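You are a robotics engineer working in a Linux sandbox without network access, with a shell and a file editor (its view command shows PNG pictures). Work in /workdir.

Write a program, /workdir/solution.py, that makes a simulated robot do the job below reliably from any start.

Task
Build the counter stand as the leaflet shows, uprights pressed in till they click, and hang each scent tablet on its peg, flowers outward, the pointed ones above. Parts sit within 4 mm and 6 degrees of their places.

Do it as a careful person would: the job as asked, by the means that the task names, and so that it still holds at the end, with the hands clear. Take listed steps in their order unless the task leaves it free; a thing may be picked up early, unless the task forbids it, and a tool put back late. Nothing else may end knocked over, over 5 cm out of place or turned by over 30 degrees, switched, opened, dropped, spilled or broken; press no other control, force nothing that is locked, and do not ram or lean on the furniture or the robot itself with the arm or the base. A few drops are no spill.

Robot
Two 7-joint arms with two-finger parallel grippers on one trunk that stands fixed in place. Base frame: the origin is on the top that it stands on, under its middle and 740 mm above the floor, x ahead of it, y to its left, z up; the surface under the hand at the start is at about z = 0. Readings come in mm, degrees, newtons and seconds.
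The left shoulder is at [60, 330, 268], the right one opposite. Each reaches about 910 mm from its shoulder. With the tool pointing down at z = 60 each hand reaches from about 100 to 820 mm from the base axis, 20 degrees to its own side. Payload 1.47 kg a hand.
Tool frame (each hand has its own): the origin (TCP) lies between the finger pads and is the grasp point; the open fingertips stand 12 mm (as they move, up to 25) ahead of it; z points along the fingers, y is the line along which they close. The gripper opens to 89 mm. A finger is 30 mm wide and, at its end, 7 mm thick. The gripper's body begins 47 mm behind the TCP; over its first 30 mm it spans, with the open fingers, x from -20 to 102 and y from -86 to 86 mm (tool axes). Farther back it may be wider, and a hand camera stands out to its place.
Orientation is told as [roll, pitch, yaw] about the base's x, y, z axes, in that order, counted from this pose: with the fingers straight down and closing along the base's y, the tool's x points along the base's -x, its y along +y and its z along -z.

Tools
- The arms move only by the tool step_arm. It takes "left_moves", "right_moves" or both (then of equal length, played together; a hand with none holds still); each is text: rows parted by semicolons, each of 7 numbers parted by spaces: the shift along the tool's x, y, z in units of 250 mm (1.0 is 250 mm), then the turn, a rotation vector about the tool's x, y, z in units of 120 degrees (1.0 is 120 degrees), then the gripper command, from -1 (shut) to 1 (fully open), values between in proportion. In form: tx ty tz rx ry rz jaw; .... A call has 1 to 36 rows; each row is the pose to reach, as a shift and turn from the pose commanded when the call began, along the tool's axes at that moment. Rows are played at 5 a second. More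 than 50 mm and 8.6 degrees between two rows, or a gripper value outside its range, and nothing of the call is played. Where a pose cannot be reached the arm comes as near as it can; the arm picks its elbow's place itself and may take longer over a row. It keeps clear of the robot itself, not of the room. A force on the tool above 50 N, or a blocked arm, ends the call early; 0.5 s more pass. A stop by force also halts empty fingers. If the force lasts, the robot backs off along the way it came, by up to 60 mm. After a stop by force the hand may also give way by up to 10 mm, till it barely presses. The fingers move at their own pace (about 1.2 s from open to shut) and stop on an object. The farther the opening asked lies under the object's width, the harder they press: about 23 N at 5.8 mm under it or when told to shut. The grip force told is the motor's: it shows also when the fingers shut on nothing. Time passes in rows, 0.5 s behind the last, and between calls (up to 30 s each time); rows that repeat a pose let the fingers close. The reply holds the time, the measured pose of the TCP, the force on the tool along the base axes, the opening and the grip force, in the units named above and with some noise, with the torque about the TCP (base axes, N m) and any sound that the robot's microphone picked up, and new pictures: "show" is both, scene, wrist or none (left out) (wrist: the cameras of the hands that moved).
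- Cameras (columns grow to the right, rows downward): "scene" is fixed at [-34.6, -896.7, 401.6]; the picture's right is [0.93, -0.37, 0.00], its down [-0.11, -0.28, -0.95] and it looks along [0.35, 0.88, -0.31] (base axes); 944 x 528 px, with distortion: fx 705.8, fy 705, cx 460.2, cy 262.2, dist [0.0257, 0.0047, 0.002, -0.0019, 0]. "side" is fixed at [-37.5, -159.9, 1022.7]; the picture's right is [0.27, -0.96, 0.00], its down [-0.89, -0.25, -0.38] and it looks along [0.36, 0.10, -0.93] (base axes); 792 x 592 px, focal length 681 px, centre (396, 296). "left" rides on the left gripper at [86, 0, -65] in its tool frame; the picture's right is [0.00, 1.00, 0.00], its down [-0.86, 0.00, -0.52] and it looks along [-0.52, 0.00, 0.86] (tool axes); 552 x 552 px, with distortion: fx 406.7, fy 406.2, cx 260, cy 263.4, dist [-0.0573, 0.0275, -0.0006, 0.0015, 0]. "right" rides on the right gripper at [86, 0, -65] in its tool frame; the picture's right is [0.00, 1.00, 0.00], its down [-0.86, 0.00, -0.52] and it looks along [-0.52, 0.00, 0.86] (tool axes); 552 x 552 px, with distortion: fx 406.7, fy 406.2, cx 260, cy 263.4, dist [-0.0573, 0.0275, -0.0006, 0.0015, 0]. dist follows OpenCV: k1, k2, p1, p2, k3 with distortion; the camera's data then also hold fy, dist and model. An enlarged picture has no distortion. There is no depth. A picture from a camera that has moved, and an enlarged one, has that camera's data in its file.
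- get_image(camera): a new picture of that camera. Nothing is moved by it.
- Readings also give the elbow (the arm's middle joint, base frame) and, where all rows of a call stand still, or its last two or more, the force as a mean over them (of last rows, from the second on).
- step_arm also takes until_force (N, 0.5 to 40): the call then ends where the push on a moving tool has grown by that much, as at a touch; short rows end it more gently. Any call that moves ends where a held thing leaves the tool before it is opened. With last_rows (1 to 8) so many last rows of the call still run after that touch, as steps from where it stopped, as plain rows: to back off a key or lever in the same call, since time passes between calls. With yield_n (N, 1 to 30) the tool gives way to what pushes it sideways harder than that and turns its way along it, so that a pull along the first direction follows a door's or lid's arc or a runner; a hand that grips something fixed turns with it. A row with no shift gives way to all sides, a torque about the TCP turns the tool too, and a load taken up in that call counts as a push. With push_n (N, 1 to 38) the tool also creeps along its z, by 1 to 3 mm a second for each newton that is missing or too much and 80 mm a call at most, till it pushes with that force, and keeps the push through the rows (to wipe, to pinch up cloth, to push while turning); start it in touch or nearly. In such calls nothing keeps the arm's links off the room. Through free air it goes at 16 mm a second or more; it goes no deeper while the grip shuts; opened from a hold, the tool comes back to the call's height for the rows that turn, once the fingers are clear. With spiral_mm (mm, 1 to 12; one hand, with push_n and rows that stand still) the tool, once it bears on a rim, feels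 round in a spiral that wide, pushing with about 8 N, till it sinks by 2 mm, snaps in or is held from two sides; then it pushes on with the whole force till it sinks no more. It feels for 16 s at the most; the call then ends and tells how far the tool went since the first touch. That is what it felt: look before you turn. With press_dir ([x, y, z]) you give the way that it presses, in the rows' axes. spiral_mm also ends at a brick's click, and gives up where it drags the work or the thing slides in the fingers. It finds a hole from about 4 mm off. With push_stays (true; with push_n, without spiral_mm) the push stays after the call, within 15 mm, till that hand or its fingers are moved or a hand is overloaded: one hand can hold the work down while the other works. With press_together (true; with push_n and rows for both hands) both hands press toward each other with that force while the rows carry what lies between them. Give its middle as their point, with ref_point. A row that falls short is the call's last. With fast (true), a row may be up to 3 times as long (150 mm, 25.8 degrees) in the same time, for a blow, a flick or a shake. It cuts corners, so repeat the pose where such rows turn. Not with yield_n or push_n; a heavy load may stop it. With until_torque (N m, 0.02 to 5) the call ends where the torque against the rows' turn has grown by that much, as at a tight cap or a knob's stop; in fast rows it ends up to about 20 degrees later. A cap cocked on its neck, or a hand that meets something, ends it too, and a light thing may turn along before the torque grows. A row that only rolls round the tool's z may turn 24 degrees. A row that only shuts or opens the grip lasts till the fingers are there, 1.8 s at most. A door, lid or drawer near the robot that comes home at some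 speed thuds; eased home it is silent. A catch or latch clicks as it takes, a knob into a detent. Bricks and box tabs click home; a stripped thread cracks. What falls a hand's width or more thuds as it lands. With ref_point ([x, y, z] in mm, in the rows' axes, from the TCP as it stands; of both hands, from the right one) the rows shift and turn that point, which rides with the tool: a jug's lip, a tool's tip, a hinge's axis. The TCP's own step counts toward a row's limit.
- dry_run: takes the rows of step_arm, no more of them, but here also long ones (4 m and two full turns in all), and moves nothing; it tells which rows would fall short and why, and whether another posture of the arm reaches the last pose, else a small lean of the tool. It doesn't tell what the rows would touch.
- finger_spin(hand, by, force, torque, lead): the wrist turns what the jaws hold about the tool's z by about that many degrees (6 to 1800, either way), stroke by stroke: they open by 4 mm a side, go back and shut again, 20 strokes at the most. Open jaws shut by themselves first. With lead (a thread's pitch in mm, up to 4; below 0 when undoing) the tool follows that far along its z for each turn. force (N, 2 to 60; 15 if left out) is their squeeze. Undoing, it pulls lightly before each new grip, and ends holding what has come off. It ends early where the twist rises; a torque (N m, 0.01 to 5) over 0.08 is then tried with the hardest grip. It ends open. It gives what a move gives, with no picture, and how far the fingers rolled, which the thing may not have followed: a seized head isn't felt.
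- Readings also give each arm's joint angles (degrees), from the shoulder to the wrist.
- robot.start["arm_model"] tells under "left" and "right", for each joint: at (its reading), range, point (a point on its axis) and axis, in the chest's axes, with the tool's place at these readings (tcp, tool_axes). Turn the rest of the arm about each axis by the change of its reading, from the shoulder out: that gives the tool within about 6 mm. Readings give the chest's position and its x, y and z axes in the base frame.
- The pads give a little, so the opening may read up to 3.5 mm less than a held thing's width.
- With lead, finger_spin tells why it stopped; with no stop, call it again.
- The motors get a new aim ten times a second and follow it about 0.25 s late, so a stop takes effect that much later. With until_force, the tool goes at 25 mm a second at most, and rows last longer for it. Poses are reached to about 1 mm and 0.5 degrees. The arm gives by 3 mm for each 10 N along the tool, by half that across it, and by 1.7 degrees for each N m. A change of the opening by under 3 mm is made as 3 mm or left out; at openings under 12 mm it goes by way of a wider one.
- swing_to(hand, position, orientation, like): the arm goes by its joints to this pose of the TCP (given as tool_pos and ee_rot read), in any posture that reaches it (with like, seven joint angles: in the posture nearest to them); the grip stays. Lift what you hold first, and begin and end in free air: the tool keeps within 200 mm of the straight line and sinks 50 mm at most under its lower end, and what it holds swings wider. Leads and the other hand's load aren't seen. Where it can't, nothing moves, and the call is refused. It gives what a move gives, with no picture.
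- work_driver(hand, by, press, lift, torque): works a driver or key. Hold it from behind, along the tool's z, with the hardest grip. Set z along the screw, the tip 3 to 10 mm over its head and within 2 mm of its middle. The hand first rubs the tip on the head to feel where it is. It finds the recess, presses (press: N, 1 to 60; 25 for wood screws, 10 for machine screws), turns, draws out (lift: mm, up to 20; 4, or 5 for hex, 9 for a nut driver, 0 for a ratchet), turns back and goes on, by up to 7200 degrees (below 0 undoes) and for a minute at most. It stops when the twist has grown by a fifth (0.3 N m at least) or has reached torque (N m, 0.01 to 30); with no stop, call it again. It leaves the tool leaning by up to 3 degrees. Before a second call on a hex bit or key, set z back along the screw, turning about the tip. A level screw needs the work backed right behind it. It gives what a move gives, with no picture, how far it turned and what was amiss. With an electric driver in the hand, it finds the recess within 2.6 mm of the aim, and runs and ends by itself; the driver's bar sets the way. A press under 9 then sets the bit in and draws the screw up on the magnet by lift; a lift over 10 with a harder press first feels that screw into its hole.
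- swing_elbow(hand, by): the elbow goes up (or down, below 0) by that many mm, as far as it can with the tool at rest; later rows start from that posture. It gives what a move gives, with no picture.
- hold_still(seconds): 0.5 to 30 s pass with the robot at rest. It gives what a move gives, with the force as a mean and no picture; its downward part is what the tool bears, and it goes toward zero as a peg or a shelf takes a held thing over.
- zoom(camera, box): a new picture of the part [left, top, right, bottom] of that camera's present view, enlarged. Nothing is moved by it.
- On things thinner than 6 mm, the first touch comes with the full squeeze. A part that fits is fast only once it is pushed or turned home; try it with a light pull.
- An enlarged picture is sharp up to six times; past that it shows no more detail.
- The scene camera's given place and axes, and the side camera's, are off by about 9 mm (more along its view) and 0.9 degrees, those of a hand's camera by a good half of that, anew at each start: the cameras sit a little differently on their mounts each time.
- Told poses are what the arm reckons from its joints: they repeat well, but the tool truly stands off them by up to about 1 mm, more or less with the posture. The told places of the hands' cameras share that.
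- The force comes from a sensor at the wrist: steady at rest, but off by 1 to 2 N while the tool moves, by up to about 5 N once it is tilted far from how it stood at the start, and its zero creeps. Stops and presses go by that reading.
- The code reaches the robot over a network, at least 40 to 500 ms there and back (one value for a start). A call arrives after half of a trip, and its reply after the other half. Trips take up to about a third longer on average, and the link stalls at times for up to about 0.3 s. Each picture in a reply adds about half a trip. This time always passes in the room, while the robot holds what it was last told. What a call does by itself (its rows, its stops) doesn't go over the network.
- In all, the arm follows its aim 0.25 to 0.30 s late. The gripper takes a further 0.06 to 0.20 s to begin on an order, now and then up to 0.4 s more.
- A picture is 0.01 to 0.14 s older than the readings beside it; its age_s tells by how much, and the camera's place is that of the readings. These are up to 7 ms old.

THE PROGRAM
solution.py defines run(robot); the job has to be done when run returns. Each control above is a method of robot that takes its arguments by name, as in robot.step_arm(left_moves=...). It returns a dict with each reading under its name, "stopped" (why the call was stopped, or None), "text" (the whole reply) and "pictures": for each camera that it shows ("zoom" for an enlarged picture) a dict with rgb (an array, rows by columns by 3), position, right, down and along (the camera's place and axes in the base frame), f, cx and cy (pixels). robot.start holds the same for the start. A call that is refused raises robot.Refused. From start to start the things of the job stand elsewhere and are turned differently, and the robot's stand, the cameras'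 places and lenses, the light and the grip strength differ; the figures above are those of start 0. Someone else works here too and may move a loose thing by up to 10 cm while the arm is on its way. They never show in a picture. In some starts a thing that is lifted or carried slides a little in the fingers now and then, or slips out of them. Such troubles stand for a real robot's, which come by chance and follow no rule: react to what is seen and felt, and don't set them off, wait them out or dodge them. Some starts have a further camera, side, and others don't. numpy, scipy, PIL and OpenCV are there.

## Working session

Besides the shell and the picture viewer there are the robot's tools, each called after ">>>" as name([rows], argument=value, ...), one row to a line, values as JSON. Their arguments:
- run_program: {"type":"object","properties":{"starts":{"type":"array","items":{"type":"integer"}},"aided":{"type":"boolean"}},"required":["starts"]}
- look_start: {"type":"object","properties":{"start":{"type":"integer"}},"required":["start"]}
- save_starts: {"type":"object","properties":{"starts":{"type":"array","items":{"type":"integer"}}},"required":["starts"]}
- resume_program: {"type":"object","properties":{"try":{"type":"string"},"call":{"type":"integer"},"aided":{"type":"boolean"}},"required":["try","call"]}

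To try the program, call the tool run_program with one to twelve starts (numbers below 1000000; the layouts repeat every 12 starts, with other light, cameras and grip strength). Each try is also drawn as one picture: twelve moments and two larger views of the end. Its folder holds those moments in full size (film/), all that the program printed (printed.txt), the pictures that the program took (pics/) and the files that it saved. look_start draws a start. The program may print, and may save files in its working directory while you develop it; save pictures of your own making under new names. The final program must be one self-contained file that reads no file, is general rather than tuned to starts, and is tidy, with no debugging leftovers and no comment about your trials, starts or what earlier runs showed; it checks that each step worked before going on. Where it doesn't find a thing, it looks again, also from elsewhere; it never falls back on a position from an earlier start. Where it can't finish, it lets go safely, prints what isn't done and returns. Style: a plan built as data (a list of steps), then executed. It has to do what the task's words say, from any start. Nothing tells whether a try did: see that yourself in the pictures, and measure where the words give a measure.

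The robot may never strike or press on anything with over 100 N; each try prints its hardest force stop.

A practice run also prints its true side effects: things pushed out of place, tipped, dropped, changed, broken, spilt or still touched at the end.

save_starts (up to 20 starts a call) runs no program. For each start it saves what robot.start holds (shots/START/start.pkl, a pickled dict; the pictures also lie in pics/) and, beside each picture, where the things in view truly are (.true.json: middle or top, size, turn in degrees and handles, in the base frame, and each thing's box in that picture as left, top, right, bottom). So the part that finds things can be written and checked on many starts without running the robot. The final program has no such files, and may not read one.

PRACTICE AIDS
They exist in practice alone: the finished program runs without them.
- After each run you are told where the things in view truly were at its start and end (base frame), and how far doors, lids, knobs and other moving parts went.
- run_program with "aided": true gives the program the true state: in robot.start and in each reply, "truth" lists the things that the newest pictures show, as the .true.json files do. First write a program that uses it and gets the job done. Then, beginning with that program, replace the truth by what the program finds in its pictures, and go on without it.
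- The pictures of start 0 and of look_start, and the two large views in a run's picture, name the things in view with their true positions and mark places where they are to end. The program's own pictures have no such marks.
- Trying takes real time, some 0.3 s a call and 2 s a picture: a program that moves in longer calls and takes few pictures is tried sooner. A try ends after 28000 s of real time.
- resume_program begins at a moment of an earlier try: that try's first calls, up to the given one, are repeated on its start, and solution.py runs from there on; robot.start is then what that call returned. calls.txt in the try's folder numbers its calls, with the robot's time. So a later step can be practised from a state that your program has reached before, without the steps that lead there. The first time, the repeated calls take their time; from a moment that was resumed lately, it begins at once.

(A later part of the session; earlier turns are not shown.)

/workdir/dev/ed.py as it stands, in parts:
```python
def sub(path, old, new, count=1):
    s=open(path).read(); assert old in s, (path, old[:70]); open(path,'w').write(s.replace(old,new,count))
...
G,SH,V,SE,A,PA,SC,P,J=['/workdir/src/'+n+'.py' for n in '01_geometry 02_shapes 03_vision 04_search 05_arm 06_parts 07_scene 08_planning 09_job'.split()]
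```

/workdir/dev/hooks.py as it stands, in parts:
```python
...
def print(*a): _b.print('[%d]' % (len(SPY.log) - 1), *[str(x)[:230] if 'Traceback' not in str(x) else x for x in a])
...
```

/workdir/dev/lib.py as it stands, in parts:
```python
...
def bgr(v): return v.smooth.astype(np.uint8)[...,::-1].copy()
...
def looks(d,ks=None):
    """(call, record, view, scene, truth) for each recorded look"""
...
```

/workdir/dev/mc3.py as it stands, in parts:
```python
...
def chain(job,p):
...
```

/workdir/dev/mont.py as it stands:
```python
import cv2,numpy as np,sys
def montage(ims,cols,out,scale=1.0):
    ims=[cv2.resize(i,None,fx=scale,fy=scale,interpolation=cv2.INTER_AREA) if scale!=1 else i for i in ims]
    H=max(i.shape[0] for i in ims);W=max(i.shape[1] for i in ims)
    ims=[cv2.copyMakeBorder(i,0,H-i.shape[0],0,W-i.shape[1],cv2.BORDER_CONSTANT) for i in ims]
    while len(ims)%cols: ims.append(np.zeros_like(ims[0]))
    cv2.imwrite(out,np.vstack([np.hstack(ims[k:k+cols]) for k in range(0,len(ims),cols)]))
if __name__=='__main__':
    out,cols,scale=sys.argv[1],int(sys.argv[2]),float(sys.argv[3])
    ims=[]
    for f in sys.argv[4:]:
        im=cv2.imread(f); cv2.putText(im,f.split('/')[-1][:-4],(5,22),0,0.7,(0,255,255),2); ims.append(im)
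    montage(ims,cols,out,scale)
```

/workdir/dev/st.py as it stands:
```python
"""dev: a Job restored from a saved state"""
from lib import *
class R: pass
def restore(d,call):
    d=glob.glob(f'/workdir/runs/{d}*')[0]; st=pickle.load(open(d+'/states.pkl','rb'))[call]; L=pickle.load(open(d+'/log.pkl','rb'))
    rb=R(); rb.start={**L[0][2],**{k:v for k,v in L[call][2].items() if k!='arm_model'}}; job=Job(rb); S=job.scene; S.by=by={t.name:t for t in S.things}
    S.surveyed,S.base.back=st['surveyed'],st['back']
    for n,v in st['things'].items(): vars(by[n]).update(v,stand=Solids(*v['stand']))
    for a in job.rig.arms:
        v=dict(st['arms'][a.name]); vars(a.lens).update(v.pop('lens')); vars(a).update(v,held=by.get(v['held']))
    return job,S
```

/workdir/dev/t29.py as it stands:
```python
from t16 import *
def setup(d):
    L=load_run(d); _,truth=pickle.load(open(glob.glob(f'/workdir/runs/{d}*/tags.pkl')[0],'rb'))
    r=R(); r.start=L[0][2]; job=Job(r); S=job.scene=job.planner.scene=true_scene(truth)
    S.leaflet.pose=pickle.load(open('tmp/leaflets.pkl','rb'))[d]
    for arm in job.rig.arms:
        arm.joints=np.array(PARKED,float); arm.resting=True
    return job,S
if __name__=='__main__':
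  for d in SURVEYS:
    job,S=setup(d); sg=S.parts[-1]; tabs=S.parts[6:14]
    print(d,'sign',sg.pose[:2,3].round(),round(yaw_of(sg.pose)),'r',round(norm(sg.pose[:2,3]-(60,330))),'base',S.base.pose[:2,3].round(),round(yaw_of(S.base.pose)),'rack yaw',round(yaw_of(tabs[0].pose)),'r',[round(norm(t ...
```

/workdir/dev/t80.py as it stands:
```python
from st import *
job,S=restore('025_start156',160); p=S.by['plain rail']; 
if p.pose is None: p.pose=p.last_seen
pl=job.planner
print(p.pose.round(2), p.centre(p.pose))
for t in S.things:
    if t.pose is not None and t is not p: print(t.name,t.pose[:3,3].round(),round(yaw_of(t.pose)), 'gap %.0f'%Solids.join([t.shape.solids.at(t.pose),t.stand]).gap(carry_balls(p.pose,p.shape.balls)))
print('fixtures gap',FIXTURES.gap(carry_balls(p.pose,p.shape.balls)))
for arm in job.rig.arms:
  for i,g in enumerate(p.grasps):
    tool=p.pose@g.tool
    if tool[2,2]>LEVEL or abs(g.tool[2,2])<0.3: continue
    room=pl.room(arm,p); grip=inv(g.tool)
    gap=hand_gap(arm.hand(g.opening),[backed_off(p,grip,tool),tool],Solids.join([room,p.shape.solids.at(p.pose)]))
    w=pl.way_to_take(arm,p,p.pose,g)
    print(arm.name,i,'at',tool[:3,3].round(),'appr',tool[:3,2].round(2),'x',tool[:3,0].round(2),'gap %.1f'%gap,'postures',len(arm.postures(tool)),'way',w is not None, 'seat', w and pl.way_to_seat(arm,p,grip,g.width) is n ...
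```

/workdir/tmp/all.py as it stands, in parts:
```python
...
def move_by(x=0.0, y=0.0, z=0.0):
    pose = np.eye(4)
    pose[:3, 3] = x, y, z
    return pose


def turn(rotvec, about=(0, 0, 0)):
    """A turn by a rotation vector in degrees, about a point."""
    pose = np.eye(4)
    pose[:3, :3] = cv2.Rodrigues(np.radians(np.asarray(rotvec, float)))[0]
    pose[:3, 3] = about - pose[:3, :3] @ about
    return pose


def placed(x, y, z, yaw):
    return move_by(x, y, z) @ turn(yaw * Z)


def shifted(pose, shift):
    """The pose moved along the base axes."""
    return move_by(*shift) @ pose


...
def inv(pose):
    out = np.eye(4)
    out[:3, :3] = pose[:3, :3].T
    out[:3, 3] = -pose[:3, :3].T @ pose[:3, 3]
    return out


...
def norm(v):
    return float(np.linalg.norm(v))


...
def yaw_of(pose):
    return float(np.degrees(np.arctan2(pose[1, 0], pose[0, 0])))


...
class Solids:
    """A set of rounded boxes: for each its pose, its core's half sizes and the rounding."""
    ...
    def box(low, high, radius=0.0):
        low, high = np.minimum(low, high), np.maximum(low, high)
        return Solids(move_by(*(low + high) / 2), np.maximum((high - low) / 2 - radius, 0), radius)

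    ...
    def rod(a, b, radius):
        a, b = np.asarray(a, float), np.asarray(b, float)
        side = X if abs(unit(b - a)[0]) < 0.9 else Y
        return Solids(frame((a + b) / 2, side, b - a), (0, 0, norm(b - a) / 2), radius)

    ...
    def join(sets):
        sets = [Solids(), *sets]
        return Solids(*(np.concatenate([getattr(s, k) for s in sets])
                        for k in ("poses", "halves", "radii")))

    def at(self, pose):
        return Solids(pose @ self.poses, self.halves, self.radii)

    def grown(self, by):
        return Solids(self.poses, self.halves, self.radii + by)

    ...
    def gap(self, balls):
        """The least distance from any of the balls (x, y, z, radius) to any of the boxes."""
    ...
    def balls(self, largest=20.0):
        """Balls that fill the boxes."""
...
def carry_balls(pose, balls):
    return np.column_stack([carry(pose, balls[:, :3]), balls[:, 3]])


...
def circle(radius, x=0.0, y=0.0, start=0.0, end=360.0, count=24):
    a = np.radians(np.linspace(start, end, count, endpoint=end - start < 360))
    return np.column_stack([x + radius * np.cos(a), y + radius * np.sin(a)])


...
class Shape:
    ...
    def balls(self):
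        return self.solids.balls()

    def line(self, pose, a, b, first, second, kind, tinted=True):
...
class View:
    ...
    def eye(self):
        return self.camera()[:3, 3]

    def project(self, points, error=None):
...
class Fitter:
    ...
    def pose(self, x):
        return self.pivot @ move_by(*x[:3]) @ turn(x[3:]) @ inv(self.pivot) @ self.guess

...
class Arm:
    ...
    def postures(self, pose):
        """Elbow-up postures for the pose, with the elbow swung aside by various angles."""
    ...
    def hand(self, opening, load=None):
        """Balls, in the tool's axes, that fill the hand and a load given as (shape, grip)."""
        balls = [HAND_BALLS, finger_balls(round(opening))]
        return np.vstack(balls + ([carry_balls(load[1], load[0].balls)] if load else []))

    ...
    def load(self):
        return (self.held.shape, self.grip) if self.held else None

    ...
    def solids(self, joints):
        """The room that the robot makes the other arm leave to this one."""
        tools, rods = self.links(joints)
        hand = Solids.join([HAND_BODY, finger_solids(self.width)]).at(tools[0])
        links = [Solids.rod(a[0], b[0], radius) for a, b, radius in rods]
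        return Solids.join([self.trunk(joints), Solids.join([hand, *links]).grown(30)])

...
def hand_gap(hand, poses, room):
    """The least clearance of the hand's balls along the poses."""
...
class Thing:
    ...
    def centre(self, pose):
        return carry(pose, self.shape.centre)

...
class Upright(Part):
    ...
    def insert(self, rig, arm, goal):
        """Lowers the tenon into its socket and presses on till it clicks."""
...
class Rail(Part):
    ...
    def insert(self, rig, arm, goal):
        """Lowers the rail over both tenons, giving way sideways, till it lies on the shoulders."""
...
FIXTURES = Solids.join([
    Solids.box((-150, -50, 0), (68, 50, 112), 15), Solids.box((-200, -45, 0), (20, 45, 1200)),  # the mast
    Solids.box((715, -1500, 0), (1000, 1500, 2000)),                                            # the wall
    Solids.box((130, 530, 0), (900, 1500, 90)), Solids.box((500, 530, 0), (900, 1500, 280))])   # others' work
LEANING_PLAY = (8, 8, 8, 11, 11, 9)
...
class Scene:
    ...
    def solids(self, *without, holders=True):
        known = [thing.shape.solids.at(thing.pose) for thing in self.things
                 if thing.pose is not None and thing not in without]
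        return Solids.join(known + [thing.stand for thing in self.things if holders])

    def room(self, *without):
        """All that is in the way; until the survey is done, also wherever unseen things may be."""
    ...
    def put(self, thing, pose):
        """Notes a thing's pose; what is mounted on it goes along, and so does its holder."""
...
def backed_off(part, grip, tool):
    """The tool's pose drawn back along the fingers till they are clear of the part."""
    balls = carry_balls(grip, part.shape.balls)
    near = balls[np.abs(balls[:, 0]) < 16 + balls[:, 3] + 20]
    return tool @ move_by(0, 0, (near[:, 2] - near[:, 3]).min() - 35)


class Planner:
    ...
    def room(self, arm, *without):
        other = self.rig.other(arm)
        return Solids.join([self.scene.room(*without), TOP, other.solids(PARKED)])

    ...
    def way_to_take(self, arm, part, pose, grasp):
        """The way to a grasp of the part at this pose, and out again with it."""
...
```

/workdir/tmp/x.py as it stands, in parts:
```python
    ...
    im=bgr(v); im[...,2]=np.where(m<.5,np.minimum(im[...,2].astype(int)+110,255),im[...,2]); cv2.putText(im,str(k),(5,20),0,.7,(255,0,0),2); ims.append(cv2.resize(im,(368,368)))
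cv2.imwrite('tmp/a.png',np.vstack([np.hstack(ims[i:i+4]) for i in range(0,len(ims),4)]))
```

```bash
cd /workdir; export OMP_NUM_THREADS=1; cat > dev/t81.py <<'E'
from lib import *
ims=[]
def ring(c,r,z): return np.array([(c[0]+r*np.cos(a),c[1]+r*np.sin(a),z) for a in np.linspace(0,2*np.pi,40)])
def draw(im,v,pts,col):
    q=v.project(np.array(pts,float))*2
    cv2.polylines(im,[q.astype(np.int32)],False,col,1,cv2.LINE_AA)
n=0
for k,r,v,S,truth in looks('025_start156',range(146,200)):
    c=v.project(np.array([[0,0,60.]]))[0]
    if not (60<c[0]<490 and 60<c[1]<400): continue
    im=cv2.resize(bgr(v),None,fx=2,fy=2)
    draw(im,v,ring((0,0),50,0),(0,255,0)); draw(im,v,ring((0,0),50,30),(0,255,255))
    for z,col in((112,(0,0,255)),):
        draw(im,v,[(68,-50,z),(68,50,z),(-150,50,z),(-150,-50,z),(68,-50,z)],col)
    draw(im,v,[(60,-25,100),(60,25,100),(-60,25,100),(-60,-25,100),(60,-25,100)],(255,255,0))
    c=(c*2).astype(int); im=cv2.copyMakeBorder(im,300,300,300,300,0)[c[1]+50:c[1]+550,c[0]+50:c[0]+550]
    cv2.putText(im,str(k),(5,20),0,.7,(0,0,255),2); ims.append(im); print(k,v.eye.round())
ims=ims[:9]
while len(ims)%3: ims.append(ims[0]*0)
cv2.imwrite('tmp/a.png',np.vstack([np.hstack(ims[i:i+3]) for i in range(0,len(ims),3)]))
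E
python dev/t81.py
```

```text
150 [ 96. 110. 369.]
153 [  85. -127.  369.]
156 [ 34. 217. 331.]
160 [ 100. -183.  545.]
163 [ 145. -183.  331.]
167 [ 44. 220. 331.]
169 [ 55. 218. 545.]
172 [-162.  215.  330.]
176 [149. 326. 395.]
179 [-94. 258. 391.]
181 [ 69. 266. 396.]
184 [-278.  174.  410.]
186 [-100.  254.  491.]
188 [-256.  218.  410.]
```

View /workdir/tmp/a.png

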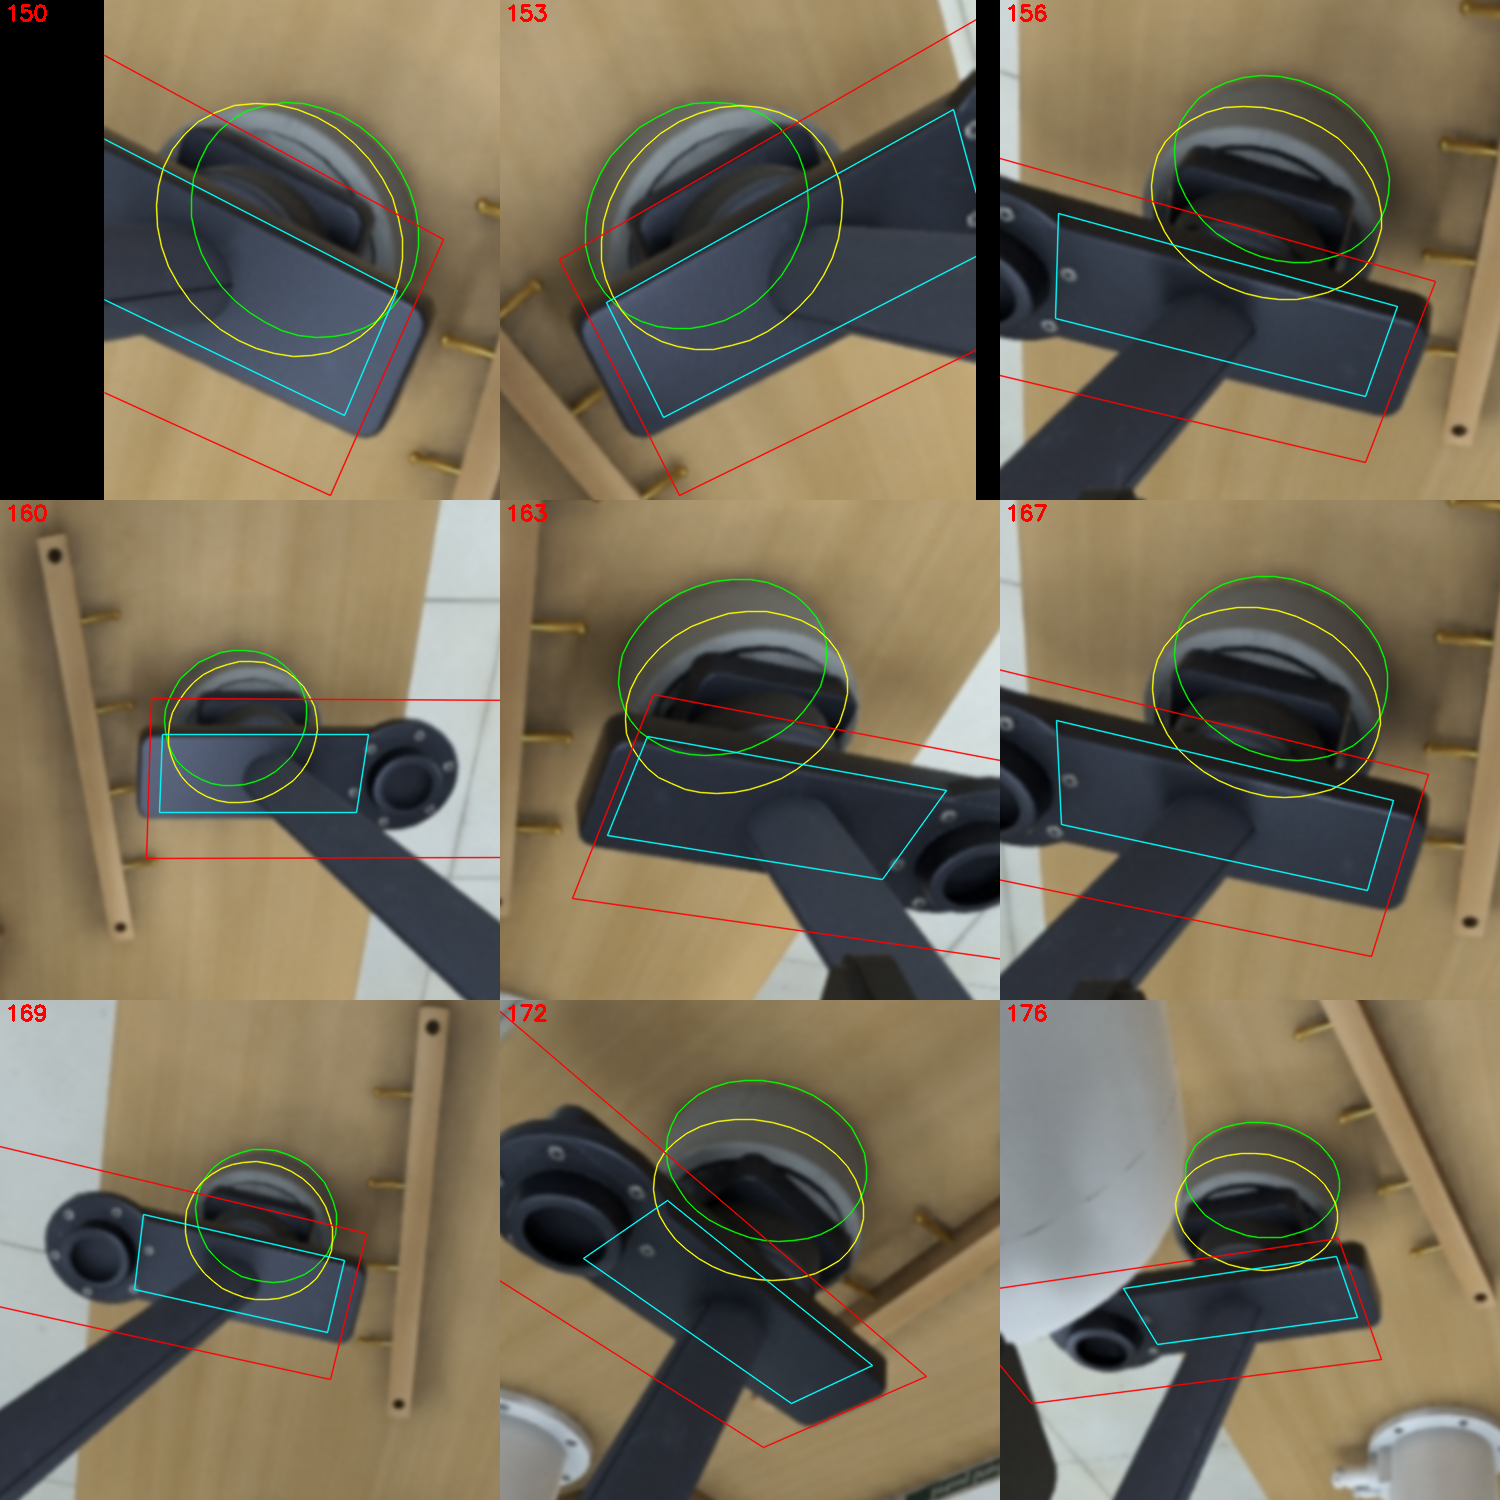

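```bash
cd /workdir; export OMP_NUM_THREADS=1; cat dev/ed.py; python - <<'E'
import sys; sys.path.insert(0,'dev')
from ed import *
sub(SC,'''    Solids.box((-150, -50, 0), (68, 50, 112), 15), Solids.box((-200, -45, 0), (20, 45, 1200)),  # the mast
    Solids.box((715, -1500, 0), (1000, 1500, 2000)),                                            # the wall
    Solids.box((130, 530, 0), (900, 1500, 90)), Solids.box((500, 530, 0), (900, 1500, 280))])   # others' work''',
'''    Solids.rod(0 * Z, 55 * Z, 52), Solids.box((-150, -32, 85), (73, 32, 112), 6),               # the mast's foot
    Solids.box((-200, -45, 0), (20, 45, 1200)),                                                 # the mast
    Solids.box((715, -1500, 0), (1000, 1500, 2000)),                                            # the wall
    Solids.box((130, 530, 0), (900, 1500, 90)), Solids.box((500, 530, 0), (900, 1500, 280))])   # others' work''')
E
python dev/t80.py | tail -46 | grep -v "gap -"; cat dev/mc3.py
```

```text
def sub(path, old, new, count=1):
    s=open(path).read(); assert old in s, (path, old[:70]); open(path,'w').write(s.replace(old,new,count))
def cut(path, a, b, new):
    s=open(path).read(); i=s.index(a); j=s.index(b,i) if b else len(s); open(path,'w').write(s[:i]+new+s[j:])
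G,SH,V,SE,A,PA,SC,P,J=['/workdir/src/'+n+'.py' for n in '01_geometry 02_shapes 03_vision 04_search 05_arm 06_parts 07_scene 08_planning 09_job'.split()]
header sign [214. 228.   6.] -112 gap 40
fixtures gap 21.788564957956382
left 16 at [92. 82. 29.] appr [-0.  0. -1.] x [-0.16  0.99  0.  ] gap 4.5 postures 2 way True seat True
left 17 at [92. 82. 29.] appr [-0.  0. -1.] x [ 0.16 -0.99 -0.  ] gap 4.5 postures 3 way True seat True
left 18 at [92. 82. 32.] appr [ 0.06 -0.34 -0.94] x [-0.15  0.93 -0.34] gap 4.6 postures 2 way False seat None
left 19 at [92. 82. 32.] appr [ 0.06 -0.34 -0.94] x [ 0.15 -0.93  0.34] gap 4.6 postures 2 way False seat None
left 26 at [112. -39.  32.] appr [-0.06  0.34 -0.94] x [-0.15  0.93  0.34] gap 4.6 postures 0 way False seat None
left 27 at [112. -39.  32.] appr [-0.06  0.34 -0.94] x [ 0.15 -0.93 -0.34] gap 4.6 postures 1 way True seat True
left 32 at [ 82. 143.  29.] appr [-0.  0. -1.] x [-0.16  0.99  0.  ] gap 4.5 postures 0 way False seat None
left 33 at [ 82. 143.  29.] appr [-0.  0. -1.] x [ 0.16 -0.99 -0.  ] gap 4.5 postures 0 way False seat None
left 34 at [ 82. 143.  32.] appr [ 0.06 -0.34 -0.94] x [-0.15  0.93 -0.34] gap 4.6 postures 0 way False seat None
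left 35 at [ 82. 143.  32.] appr [ 0.06 -0.34 -0.94] x [ 0.15 -0.93  0.34] gap 4.6 postures 0 way False seat None
left 40 at [ 122. -100.   29.] appr [-0.  0. -1.] x [-0.16  0.99  0.  ] gap 4.4 postures 0 way False seat None
left 41 at [ 122. -100.   29.] appr [-0.  0. -1.] x [ 0.16 -0.99 -0.  ] gap 4.4 postures 1 way True seat False
left 42 at [ 122. -100.   32.] appr [-0.06  0.34 -0.94] x [-0.15  0.93  0.34] gap 4.6 postures 2 way True seat False
left 43 at [ 122. -100.   32.] appr [-0.06  0.34 -0.94] x [ 0.15 -0.93 -0.34] gap 4.6 postures 3 way True seat False
right 16 at [92. 82. 29.] appr [-0.  0. -1.] x [-0.16  0.99  0.  ] gap 4.5 postures 1 way False seat None
right 17 at [92. 82. 29.] appr [-0.  0. -1.] x [ 0.16 -0.99 -0.  ] gap 4.5 postures 1 way False seat None
right 18 at [92. 82. 32.] appr [ 0.06 -0.34 -0.94] x [-0.15  0.93 -0.34] gap 4.6 postures 1 way False seat None
right 19 at [92. 82. 32.] appr [ 0.06 -0.34 -0.94] x [ 0.15 -0.93  0.34] gap 4.6 postures 0 way False seat None
right 26 at [112. -39.  32.] appr [-0.06  0.34 -0.94] x [-0.15  0.93  0.34] gap 4.6 postures 2 way True seat True
right 27 at [112. -39.  32.] appr [-0.06  0.34 -0.94] x [ 0.15 -0.93 -0.34] gap 4.6 postures 2 way True seat True
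right 33 at [ 82. 143.  29.] appr [-0.  0. -1.] x [ 0.16 -0.99 -0.  ] gap 4.5 postures 8 way True seat False
right 40 at [ 122. -100.   29.] appr [-0.  0. -1.] x [-0.16  0.99  0.  ] gap 4.4 postures 4 way True seat False
right 41 at [ 122. -100.   29.] appr [-0.  0. -1.] x [ 0.16 -0.99 -0.  ] gap 4.4 postures 3 way True seat False
right 42 at [ 122. -100.   32.] appr [-0.06  0.34 -0.94] x [-0.15  0.93  0.34] gap 4.6 postures 0 way False seat None
right 43 at [ 122. -100.   32.] appr [-0.06  0.34 -0.94] x [ 0.15 -0.93 -0.34] gap 4.6 postures 0 way False seat None
# Monte Carlo over whole layouts.   mc3.py seed count
from t29 import *
def layout(seed):
    rnd=np.random.default_rng(seed); N=rnd.normal; U=rnd.uniform
    job,S=setup('009_start17'); P=S.parts
    def local(ps):
        o=placed(*np.mean([t.pose[:3,3] for t in ps],0)*(1,1,0),yaw_of(ps[0].pose)); return [inv(o)@t.pose for t in ps]
    tabs,ups=local(P[6:14]),local(P[:4])
    while True:
        bx,by=U(270,420),U(-140,100); done=[FIXTURES,*(a.column.grown(-25) for a in job.rig.arms)]
        for t in S.things: t.pose,t.stand=None,Solids()
        groups=[([S.base],[np.eye(4)],lambda:placed(bx,by,0,-92+N()*11)),
            ([S.leaflet],[np.eye(4)],lambda:placed(U(455,560),by-U(160,310),0,-89+N()*4)),
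            (P[6:14],tabs,lambda:placed(U(225,405),by-U(250,325),0,-88+N()*17)),
            (P[:4],ups,lambda:placed(U(340,545),by+U(235,310),0,-90+N()*17)),
            ([P[14]],[move_by(0,0,6)],lambda:placed(U(190,365),by+U(250,305),0,-95+N()*19)),
            ([P[4]],[np.eye(4)],lambda:placed(U(105,270),by+U(-20,140),0,-90+N()*20+180*(U()<.5))),
            ([P[5]],[np.eye(4)],lambda:placed(bx+U(115,165),by+N()*15,0,-90+N()*2) if U()<.5 else placed(U(475,610),U(100,200),0,-90+N()*13+180*(U()<.7)))]
        for things,rel,draw in groups:
            for _ in range(60):
                o=draw(); so=Solids.join([Solids.join([t.shape.solids,t.holder]).at(o@r) for t,r in zip(things,rel)])
                if Solids.join(done).gap(so.balls())>8: break
            else: break
            done.append(so)
            if things[0] is S.leaflet: done.append(Solids.box((-215,0,0),(215,300,100)).at(o))
            for t,r in zip(things,rel): S.put(t,o@r)
        else: return job,S
def travel(job,arm,joints):
    other=job.rig.other(arm); bad=''
    if not other.resting:
        if route(other,np.array(PARKED,float),job.room(other),job.random) is None: bad+='!park'
        other.joints,other.resting=np.array(PARKED,float),True
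    if route(arm,joints,job.room(arm),job.random) is None: bad+='!route'
    arm.joints,arm.resting=joints,False
    return bad
def end_of(arm,w): 
    p=arm.follow(w.joints[None],through(w.poses)); arm.joints=p[0][-1] if p else arm.joints
def chain(job,p):
    pl,S=job.planner,job.scene; out=''
    for n in range(4):
        try: arm,g,w,suits=pl.choose(p)
        except Setback: return out+'NONE'
        arm.width=g.opening; out+=travel(job,arm,w.joints)+'%s%d'%(arm.name[0],p.grasps.index(g)); end_of(arm,w)
        p.pose=None; arm.held,arm.grip,arm.width=p,inv(g.tool),g.width
        s=pl.way_to_seat(arm,p,arm.grip,g.width); st=s or pl.way_to_stopover(arm,p,arm.grip,g.width,suits)
        if st is None: arm.held=None; return out+'NOSTOP'
        out+=travel(job,arm,st.joints); end_of(arm,st); arm.held=None
        if s: return out
        p.pose=st.part_pose; out+='^' if stands(p.pose) else '_'
    return out+'LOOP'
def show(S):
    P=S.parts
    def f(p,c=None): return '%.0f %.0f %.0f'%(*(p[:2,3] if c is None else c[:2]),yaw_of(p))
    return ' | '.join([f(S.base.pose),f(P[6].pose,np.mean([t.pose[:3,3] for t in P[6:14]],0)),f(P[0].pose,np.mean([t.pose[:3,3] for t in P[:4]],0)),f(P[14].pose),f(P[4].pose),f(P[5].pose),f(S.leaflet.pose)])
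if __name__=='__main__':
    for seed in (range(int(sys.argv[1]),int(sys.argv[1])+int(sys.argv[2])) if len(sys.argv)==3 else map(int,sys.argv[3:])):
        job,S=layout(seed); t=time.process_time(); where=show(S); out=[]
        for p in S.parts: out.append(chain(job,p)); p.placed=True; S.put(p,p.goal)
        print(seed,' '.join(out),'%.0fs'%(time.process_time()-t),'::',where,flush=True)
```

```bash
cd /workdir; export OMP_NUM_THREADS=1; for s in 020_start12[1] 0*_start121 023_start140 024_start149 024_start150 025_start156; do ls -d runs/$s 2>/dev/null; done; cat > dev/mc4.py <<'E'
# Monte Carlo: a rail pushed by up to 10 cm in the real layouts.  mc4.py seed count
from mc3 import chain
from st import *
import mc3
RUNS=['024_start%d'%k for k in range(144,152)]+['025_start%d'%k for k in range(152,156)]
def case(seed):
    rnd=np.random.default_rng(seed); d=RUNS[seed%12]; which=4+(seed//12)%2
    sts=pickle.load(open(glob.glob(f'/workdir/runs/{d}*')[0]+'/states.pkl','rb'))
    call=min(k for k,v in sts.items() if v['surveyed'])
    job,S=restore(d,call)
    for p in S.parts[:which]: p.placed=True; S.put(p,p.goal)
    p=S.parts[which]; room=Solids.join([S.room(p),*(a.column.grown(-20) for a in job.rig.arms)])
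    for _ in range(200):
        a=rnd.uniform(0,2*np.pi); r=rnd.uniform(60,100); pose=shifted(turn(rnd.normal()*10*Z,p.centre(p.pose))@p.pose,r*np.array([np.cos(a),np.sin(a),0]))
        if room.gap(carry_balls(pose,p.shape.balls))>3: break
    else: return None
    S.put(p,pose); return job,S,p
if __name__=='__main__':
    import collections; n=0
    for seed in range(int(sys.argv[1]),int(sys.argv[1])+int(sys.argv[2])):
        c=case(seed)
        if not c: continue
        job,S,p=c; where='%.0f %.0f %.0f'%(*p.pose[:2,3],yaw_of(p.pose)); t=time.process_time()
        for m in (mc3,): m.Setback=Setback
        out=chain(job,p); print(seed,p.name[:5],out,'%.0fs'%(time.process_time()-t),where,flush=True)
E
(timeout 540 python dev/mc4.py 0 120 > tmp/m1.txt 2>&1 & timeout 540 python dev/mc4.py 120 120 > tmp/m2.txt 2>&1; wait); cat tmp/m1.txt tmp/m2.txt | wc -l; cat tmp/m1.txt tmp/m2.txt | grep -E "NO|LOOP|!|Err|Trace" | head -40
```

```text
runs/017_start121
runs/023_start140
runs/024_start149
runs/024_start150
runs/025_start156
240
26 plain r18!route 1s 100 4 -100
48 plain l17!route 1s 94 46 -79
65 slott NONE 0s 592 -5 -72
71 slott NONE 0s 501 -18 -92
81 plain l18!route 1s 76 3 110
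97 plain r24!route 1s 94 -30 -88
112 slott NONE 0s 668 173 95
121 plain r24!route 1s 100 -23 -83
126 plain r1!route 1s 127 70 59
127 plain NONE 0s 284 -9 -82
130 plain r1!route 1s 140 51 46
167 slott NONE 0s 507 -10 -93
174 plain l5!route 1s 88 41 71
194 plain r18!route 1s 91 10 -97
221 plain r5!route 1s 113 90 69
228 slott NONE 0s 499 35 -79
```

```bash
cd /workdir; export OMP_NUM_THREADS=1; cat > dev/t82.py <<'E'
from mc4 import *
import matplotlib; matplotlib.use('Agg')
E
cat > dev/t82.py <<'E'
from mc4 import *
ims=[]
for seed in map(int,sys.argv[1:]):
    job,S,p=case(seed); pl=job.planner
    im=np.full((500,500,3),255,np.uint8); c=p.centre(p.pose)
    def px(q): return (int(250-(q[1]-c[1])*0.9),int(250-(q[0]-c[0])*0.9))
    for t in S.things:
        for b in sorted(Solids.join([t.shape.solids.at(t.pose),t.stand]).balls(8),key=lambda b:b[2]):
            cv2.circle(im,px(b),int(b[3]*.9),(0,0,255) if t is p else (int(min(255,b[2])),120,0),-1)
    for b in Solids.join([Solids.rod(0*Z,55*Z,52),*(a.column for a in job.rig.arms)]).balls(): cv2.circle(im,px(b),int(b[3]*.9),(90,90,90),1)
    cv2.line(im,px((715,-900)),px((715,900)),(0,0,0)); cv2.putText(im,str(seed),(5,20),0,.7,(0,0,0),2); ims.append(im)
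    print(seed,'load gap',S.room(p).gap(carry_balls(p.pose,p.shape.balls)).__round__(1),[round(S.room(p).gap(carry_balls(shifted(p.pose,h*Z),p.shape.balls)),1) for h in (35,60,100)])
    for arm in job.rig.arms:
      for i,g in enumerate(p.grasps):
        tool=p.pose@g.tool
        if tool[2,2]>-0.3: continue
        room=pl.room(arm,p); grip=inv(g.tool)
        gap=hand_gap(arm.hand(g.opening),[backed_off(p,grip,tool),tool],Solids.join([room,p.shape.solids.at(p.pose)]))
        if gap<0 or not len(arm.postures(tool)): continue
        w=pl.way_to_take(arm,p,p.pose,g)
        print('  ',arm.name,i,'gap %.1f'%gap,'post',len(arm.postures(tool)),'way',w is not None,end=';')
    print()
while len(ims)%3: ims.append(ims[0]*0)
cv2.imwrite('tmp/a.png',np.vstack([np.hstack(ims[i:i+3]) for i in range(0,len(ims),3)]))
E
python dev/t82.py 65 71 112 127 167 228
```

```text
65 load gap 8.4 [3.4, -3.0, -9.0]
   left 2 gap 4.0 post 8 way False;   left 16 gap 3.8 post 8 way False;   left 18 gap 3.9 post 8 way False;   left 19 gap 3.9 post 9 way False;   left 32 gap 3.7 post 8 way False;   left 33 gap 3.7 post 9 way False;   left 34 gap 3.9 post 9 way False;   left 35 gap 3.9 post 9 way False;   right 2 gap 4.0 post 9 way False;   right 16 gap 3.8 post 9 way False;   right 18 gap 3.9 post 9 way False;   right 19 gap 3.9 post 9 way False;   right 32 gap 3.7 post 9 way False;   right 33 gap 3.7 post 9 way False;   right 34 gap 3.9 post 9 way False;   right 35 gap 3.9 post 9 way False;
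71 load gap 19.4 [34.4, 40.0, 40.0]

112 load gap 4.4 [4.4, 4.4, 4.4]

127 load gap 7.4 [15.8, 37.6, 40.0]
   left 34 gap 0.3 post 4 way False;   left 35 gap 0.3 post 4 way False;   right 34 gap 0.3 post 9 way False;   right 35 gap 0.3 post 6 way False;
167 load gap 12.2 [28.1, 40.0, 40.0]

228 load gap 23.7 [6.3, -5.2, -9.0]
   left 0 gap 4.4 post 7 way False;   left 1 gap 4.4 post 9 way False;   left 2 gap 4.5 post 8 way False;   left 3 gap 4.5 post 9 way False;   left 4 gap 4.5 post 7 way False;   left 16 gap 4.3 post 8 way False;   left 17 gap 4.3 post 9 way False;   left 18 gap 4.5 post 9 way False;   left 19 gap 4.5 post 9 way False;   left 24 gap 4.4 post 7 way False;   left 32 gap 4.3 post 1 way False;   left 33 gap 4.3 post 1 way False;   left 34 gap 4.5 post 1 way False;   left 35 gap 4.5 post 1 way False;   right 0 gap 4.4 post 9 way False;   right 1 gap 4.4 post 9 way False;   right 2 gap 4.5 post 9 way False;   right 3 gap 4.5 post 9 way False;   right 4 gap 4.5 post 9 way False;   right 16 gap 4.3 post 9 way False;   right 17 gap 4.3 post 9 way False;   right 18 gap 4.5 post 9 way False;   right 19 gap 4.5 post 9 way False;   right 24 gap 4.4 post 9 way False;   right 32 gap 4.3 post 9 way False;   right 33 gap 4.3 post 9 way False;   right 34 gap 4.5 post 9 way False;   right 35 gap 4.5 post 9 way False;
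```

View /workdir/tmp/a.png

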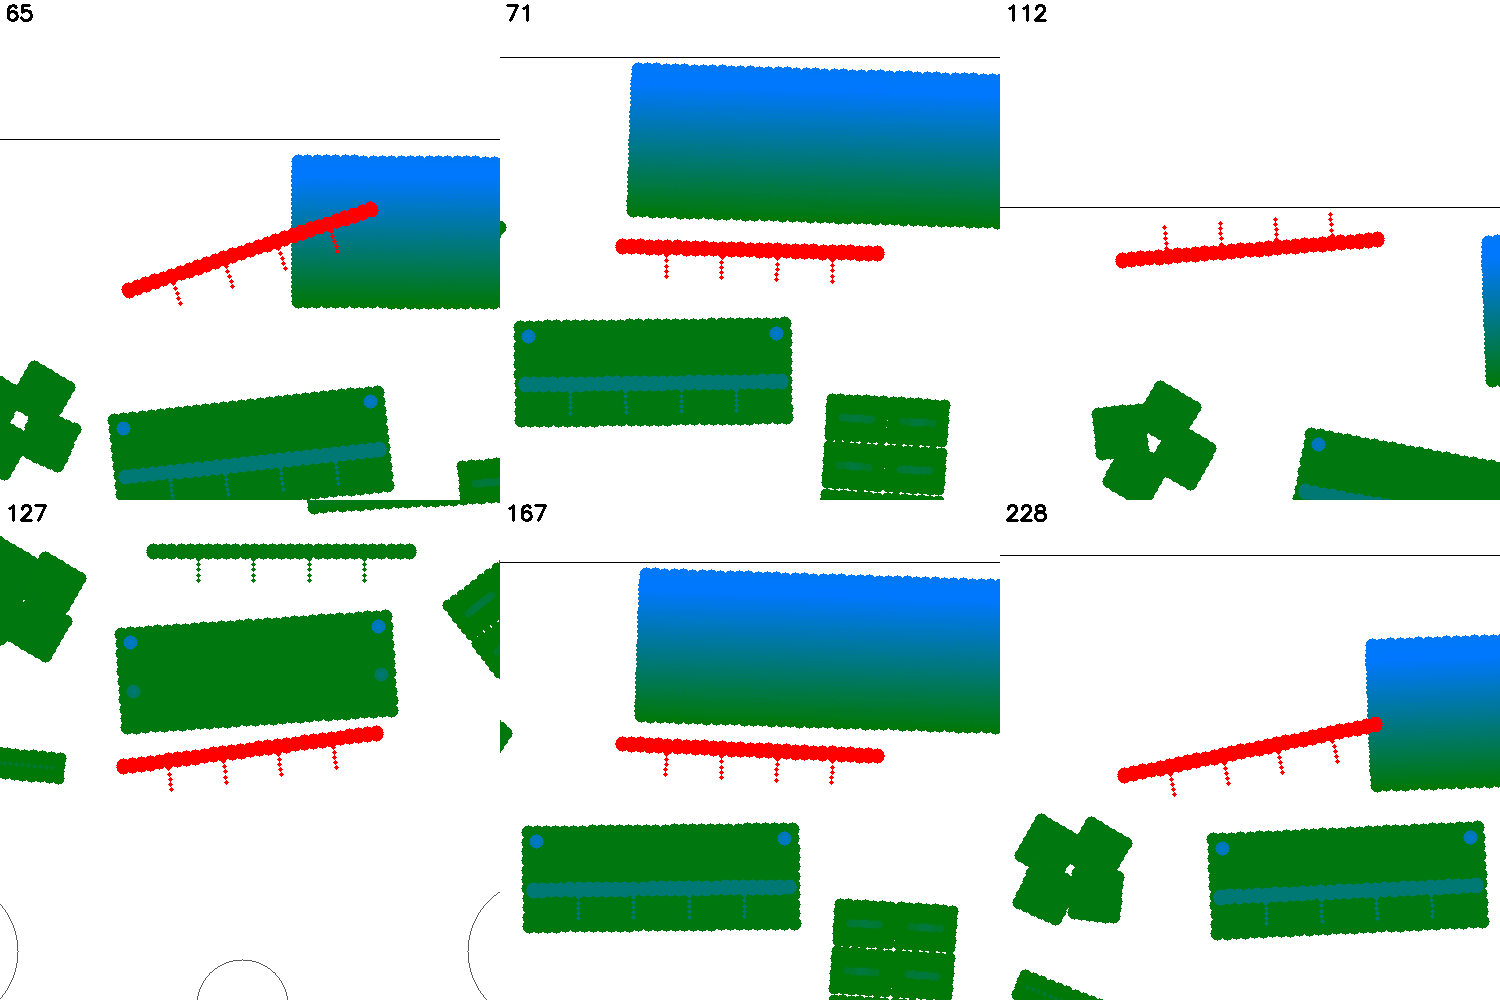

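```bash
cd /workdir; export OMP_NUM_THREADS=1; grep -l "rail: it isn't where it was" runs/*/printed.txt; cat > dev/t83.py <<'E'
from st import *
import subprocess
for f in subprocess.getoutput('grep -l "rail: it isn.t where it was" /workdir/runs/*/printed.txt').split():
    d=f.split('/')[-2]
    if not os.path.exists(f'/workdir/runs/{d}/states.pkl'): continue
    sts=pickle.load(open(f'/workdir/runs/{d}/states.pkl','rb'))
    try: ks=sorted(k for k,v in sts.items() if v['surveyed'])
    except Exception as e: continue
    for name in ('plain rail','slotted rail'):
        seen=[]
        for k in ks:
            t=sts[k]['things'][name]; p=t['pose']
            if p is not None and not t['placed'] and (not seen or norm(p[:3,3]-seen[-1][1][:3,3])>10): seen.append((k,p))
        if len(seen)>1:
            for k,p in seen[:2]:
                job,S=restore(d,k); q=S.by[name]
                print(d,name,k,p[:3,3].round(),round(yaw_of(p)),'gap %.0f'%S.room(q).gap(carry_balls(p,q.shape.balls)),'moved %.0f'%norm(p[:3,3]-seen[0][1][:3,3]))
E
python dev/t83.py; sed -n 1,45p src/02_shapes.py
```

```text
runs/024_start149/printed.txt
runs/024_start150/printed.txt
runs/025_start156/printed.txt


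# ---------------------------------------------------------------- what the parts look like

BASE_TOP = 24.0
SOCKET_X = 138.0                          # the uprights stand this far from the middle
ROW_Y = {"lower": -12.0, "upper": 42.0}   # the rails' lines on the base
RAIL_Z = {"lower": 102.0, "upper": 186.0}  # the uprights' shoulders, which carry the rails
RAIL_WIDTH, RAIL_HEIGHT = 18.0, 22.0
PEG_XS = (-92.25, -30.75, 30.75, 92.25)
PEG_Z, PEG_TIP = 8.5, 35.0                # above the rail's foot, ahead of its middle
FOOT_TENON, TOP_TENON = 16.0, 20.0
TABLET_WIDTH, TABLET_HEIGHT, EYELET_Z = 42.0, 62.0, 49.0
HANG_AHEAD, HANG_DROP = 18.0, 3.0         # a hanging tablet's eyelet: ahead of the rail, under the peg
SIGN_HEIGHT, SLOT_DEPTH = 50.0, 9.0
SAMPLE_STEP = 1.5


def circle(radius, x=0.0, y=0.0, start=0.0, end=360.0, count=24):
    a = np.radians(np.linspace(start, end, count, endpoint=end - start < 360))
    return np.column_stack([x + radius * np.cos(a), y + radius * np.sin(a)])


def oblong(length, width, corner=0.0):
    signs = ((1, 1), (-1, 1), (-1, -1), (1, -1))
    return np.vstack([circle(corner, sx * (length / 2 - corner), sy * (width / 2 - corner),
                             90 * k, 90 * k + 90, 4 if corner else 1)
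                      for k, (sx, sy) in enumerate(signs)])


class Shape:
    """Points on a part's edges, each with its tangent and the normals of the two faces there."""
    SHARP, SMOOTH, MARK = range(3)

    def __init__(self, solids, colour, centre):
        self.solids, self.colour, self.centre = Solids.join(solids), colour, np.array(centre, float)
        self.vectors = np.zeros((0, 4, 3))
        self.kinds = np.zeros(0, int)
        self.tinted = np.zeros(0, bool)

    def balls(self):
        return self.solids.balls()

    def line(self, pose, a, b, first, second, kind, tinted=True):
```

```bash
cd /workdir; export OMP_NUM_THREADS=1; cat > dev/t83.py <<'E'
from st import *
for d in ('017_start121','023_start140','024_start149','024_start150','025_start156'):
    L=pickle.load(open(f'/workdir/runs/{d}/log.pkl','rb')); sts=pickle.load(open(f'/workdir/runs/{d}/states.pkl','rb'))
    for nm,name in (('plain peg rail','plain rail'),('slotted peg rail','slotted rail')):
        seen=[]
        for k,(n,kw,r) in enumerate(L):
            if isinstance(r,dict):
                for t in r.get('truth',[]):
                    if t['name']==nm and t['centre'][2]<14 and (not seen or norm(np.array(t['centre'])-seen[-1][1])>10): seen.append((k,np.array(t['centre']),t['yaw']))
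        if len(seen)>1:
            for k,c,yaw in seen[:2]:
                p=placed(*c[:2],0,yaw)@move_by(0,13,0)
                job,S=restore(d,min(j for j,v in sts.items() if v['surveyed'] and j>=k-12)); q=S.by[name]
                print(d,name,k,c,yaw,'gap %.0f'%S.room(q).gap(carry_balls(p,q.shape.balls)),'moved',c-seen[0][1])
E
python dev/t83.py
```

```text
Traceback (most recent call last):
  File "/workdir/dev/t83.py", line 3, in <module>
    L=pickle.load(open(f'/workdir/runs/{d}/log.pkl','rb')); sts=pickle.load(open(f'/workdir/runs/{d}/states.pkl','rb'))
                                                                            ~~~~^^^^^^^^^^^^^^^^^^^^^^^^^^^^^^^^^^^^^^
FileNotFoundError: [Errno 2] No such file or directory: '/workdir/runs/017_start121/states.pkl'
```

```bash
cd /workdir; export OMP_NUM_THREADS=1; sed -i "s/'017_start121',//" dev/t83.py; python dev/t83.py;  grep -c "" runs/017_start121/printed.txt; head -5 runs/017_start121/printed.txt runs/023_start140/printed.txt | cut -c1-200
```

```text
023_start140 slotted rail 0 [489.  63.  11.] -88.0 gap 38 moved [0. 0. 0.]
023_start140 slotted rail 162 [509.  19.  11.] -87.0 gap 17 moved [ 20. -44.   0.]
024_start149 slotted rail 0 [482. -20.  11.] -90.0 gap 19 moved [0. 0. 0.]
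024_start149 slotted rail 163 [489.  15.  11.] -90.0 gap 13 moved [ 7. 35.  0.]
024_start150 slotted rail 0 [ 477. -115.   11.] -92.0 gap 40 moved [0. 0. 0.]
024_start150 slotted rail 157 [ 449. -161.   11.] -94.0 gap 21 moved [-28. -46.   0.]
025_start156 plain rail 0 [145. -10.  11.] -81.0 gap 40 moved [0. 0. 0.]
025_start156 plain rail 144 [96. 17. 11.] -81.0 gap 29 moved [-49.  27.   0.]
19
==> runs/017_start121/printed.txt <==
[3]    swing off [-57.5   1.7  29.9  92.8  -0.7  87.  -25. ] [ 20.1  -0.2 -20.5  -0.    0.4  -0.   -0.4]
[144] mount the plain rail: the hand met something on its way
[148] mount the plain rail: it stands otherwise than was planned for
[148] mount the plain rail: no grasp was found that leads to its place
[153]    swing off [142.  -81.3 -14.8 110.8  -8.5  85.9 -86.6] [-25.6   8.4  -6.6  -0.3  21.7   1.2 -20.7]

==> runs/023_start140/printed.txt <==
[3]    swing off [-58.1   1.8  30.4  92.7  -0.5  87.  -25. ] [ 18.8  -0.4 -19.4   0.2   0.6  -0.1  -0.7]
[126]    swing off [ 54.3   0.8   0.2 105.1   0.   74.1  26.6] [-23.9   0.2  24.2  -0.1  -0.4   0.2   0.6]
[163] mount the slotted rail: it stands otherwise than was planned for
[227] mount the yellow arched tablet: the eyelet didn't go over the peg
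[406] The stand is built and the tablets are hung.
```

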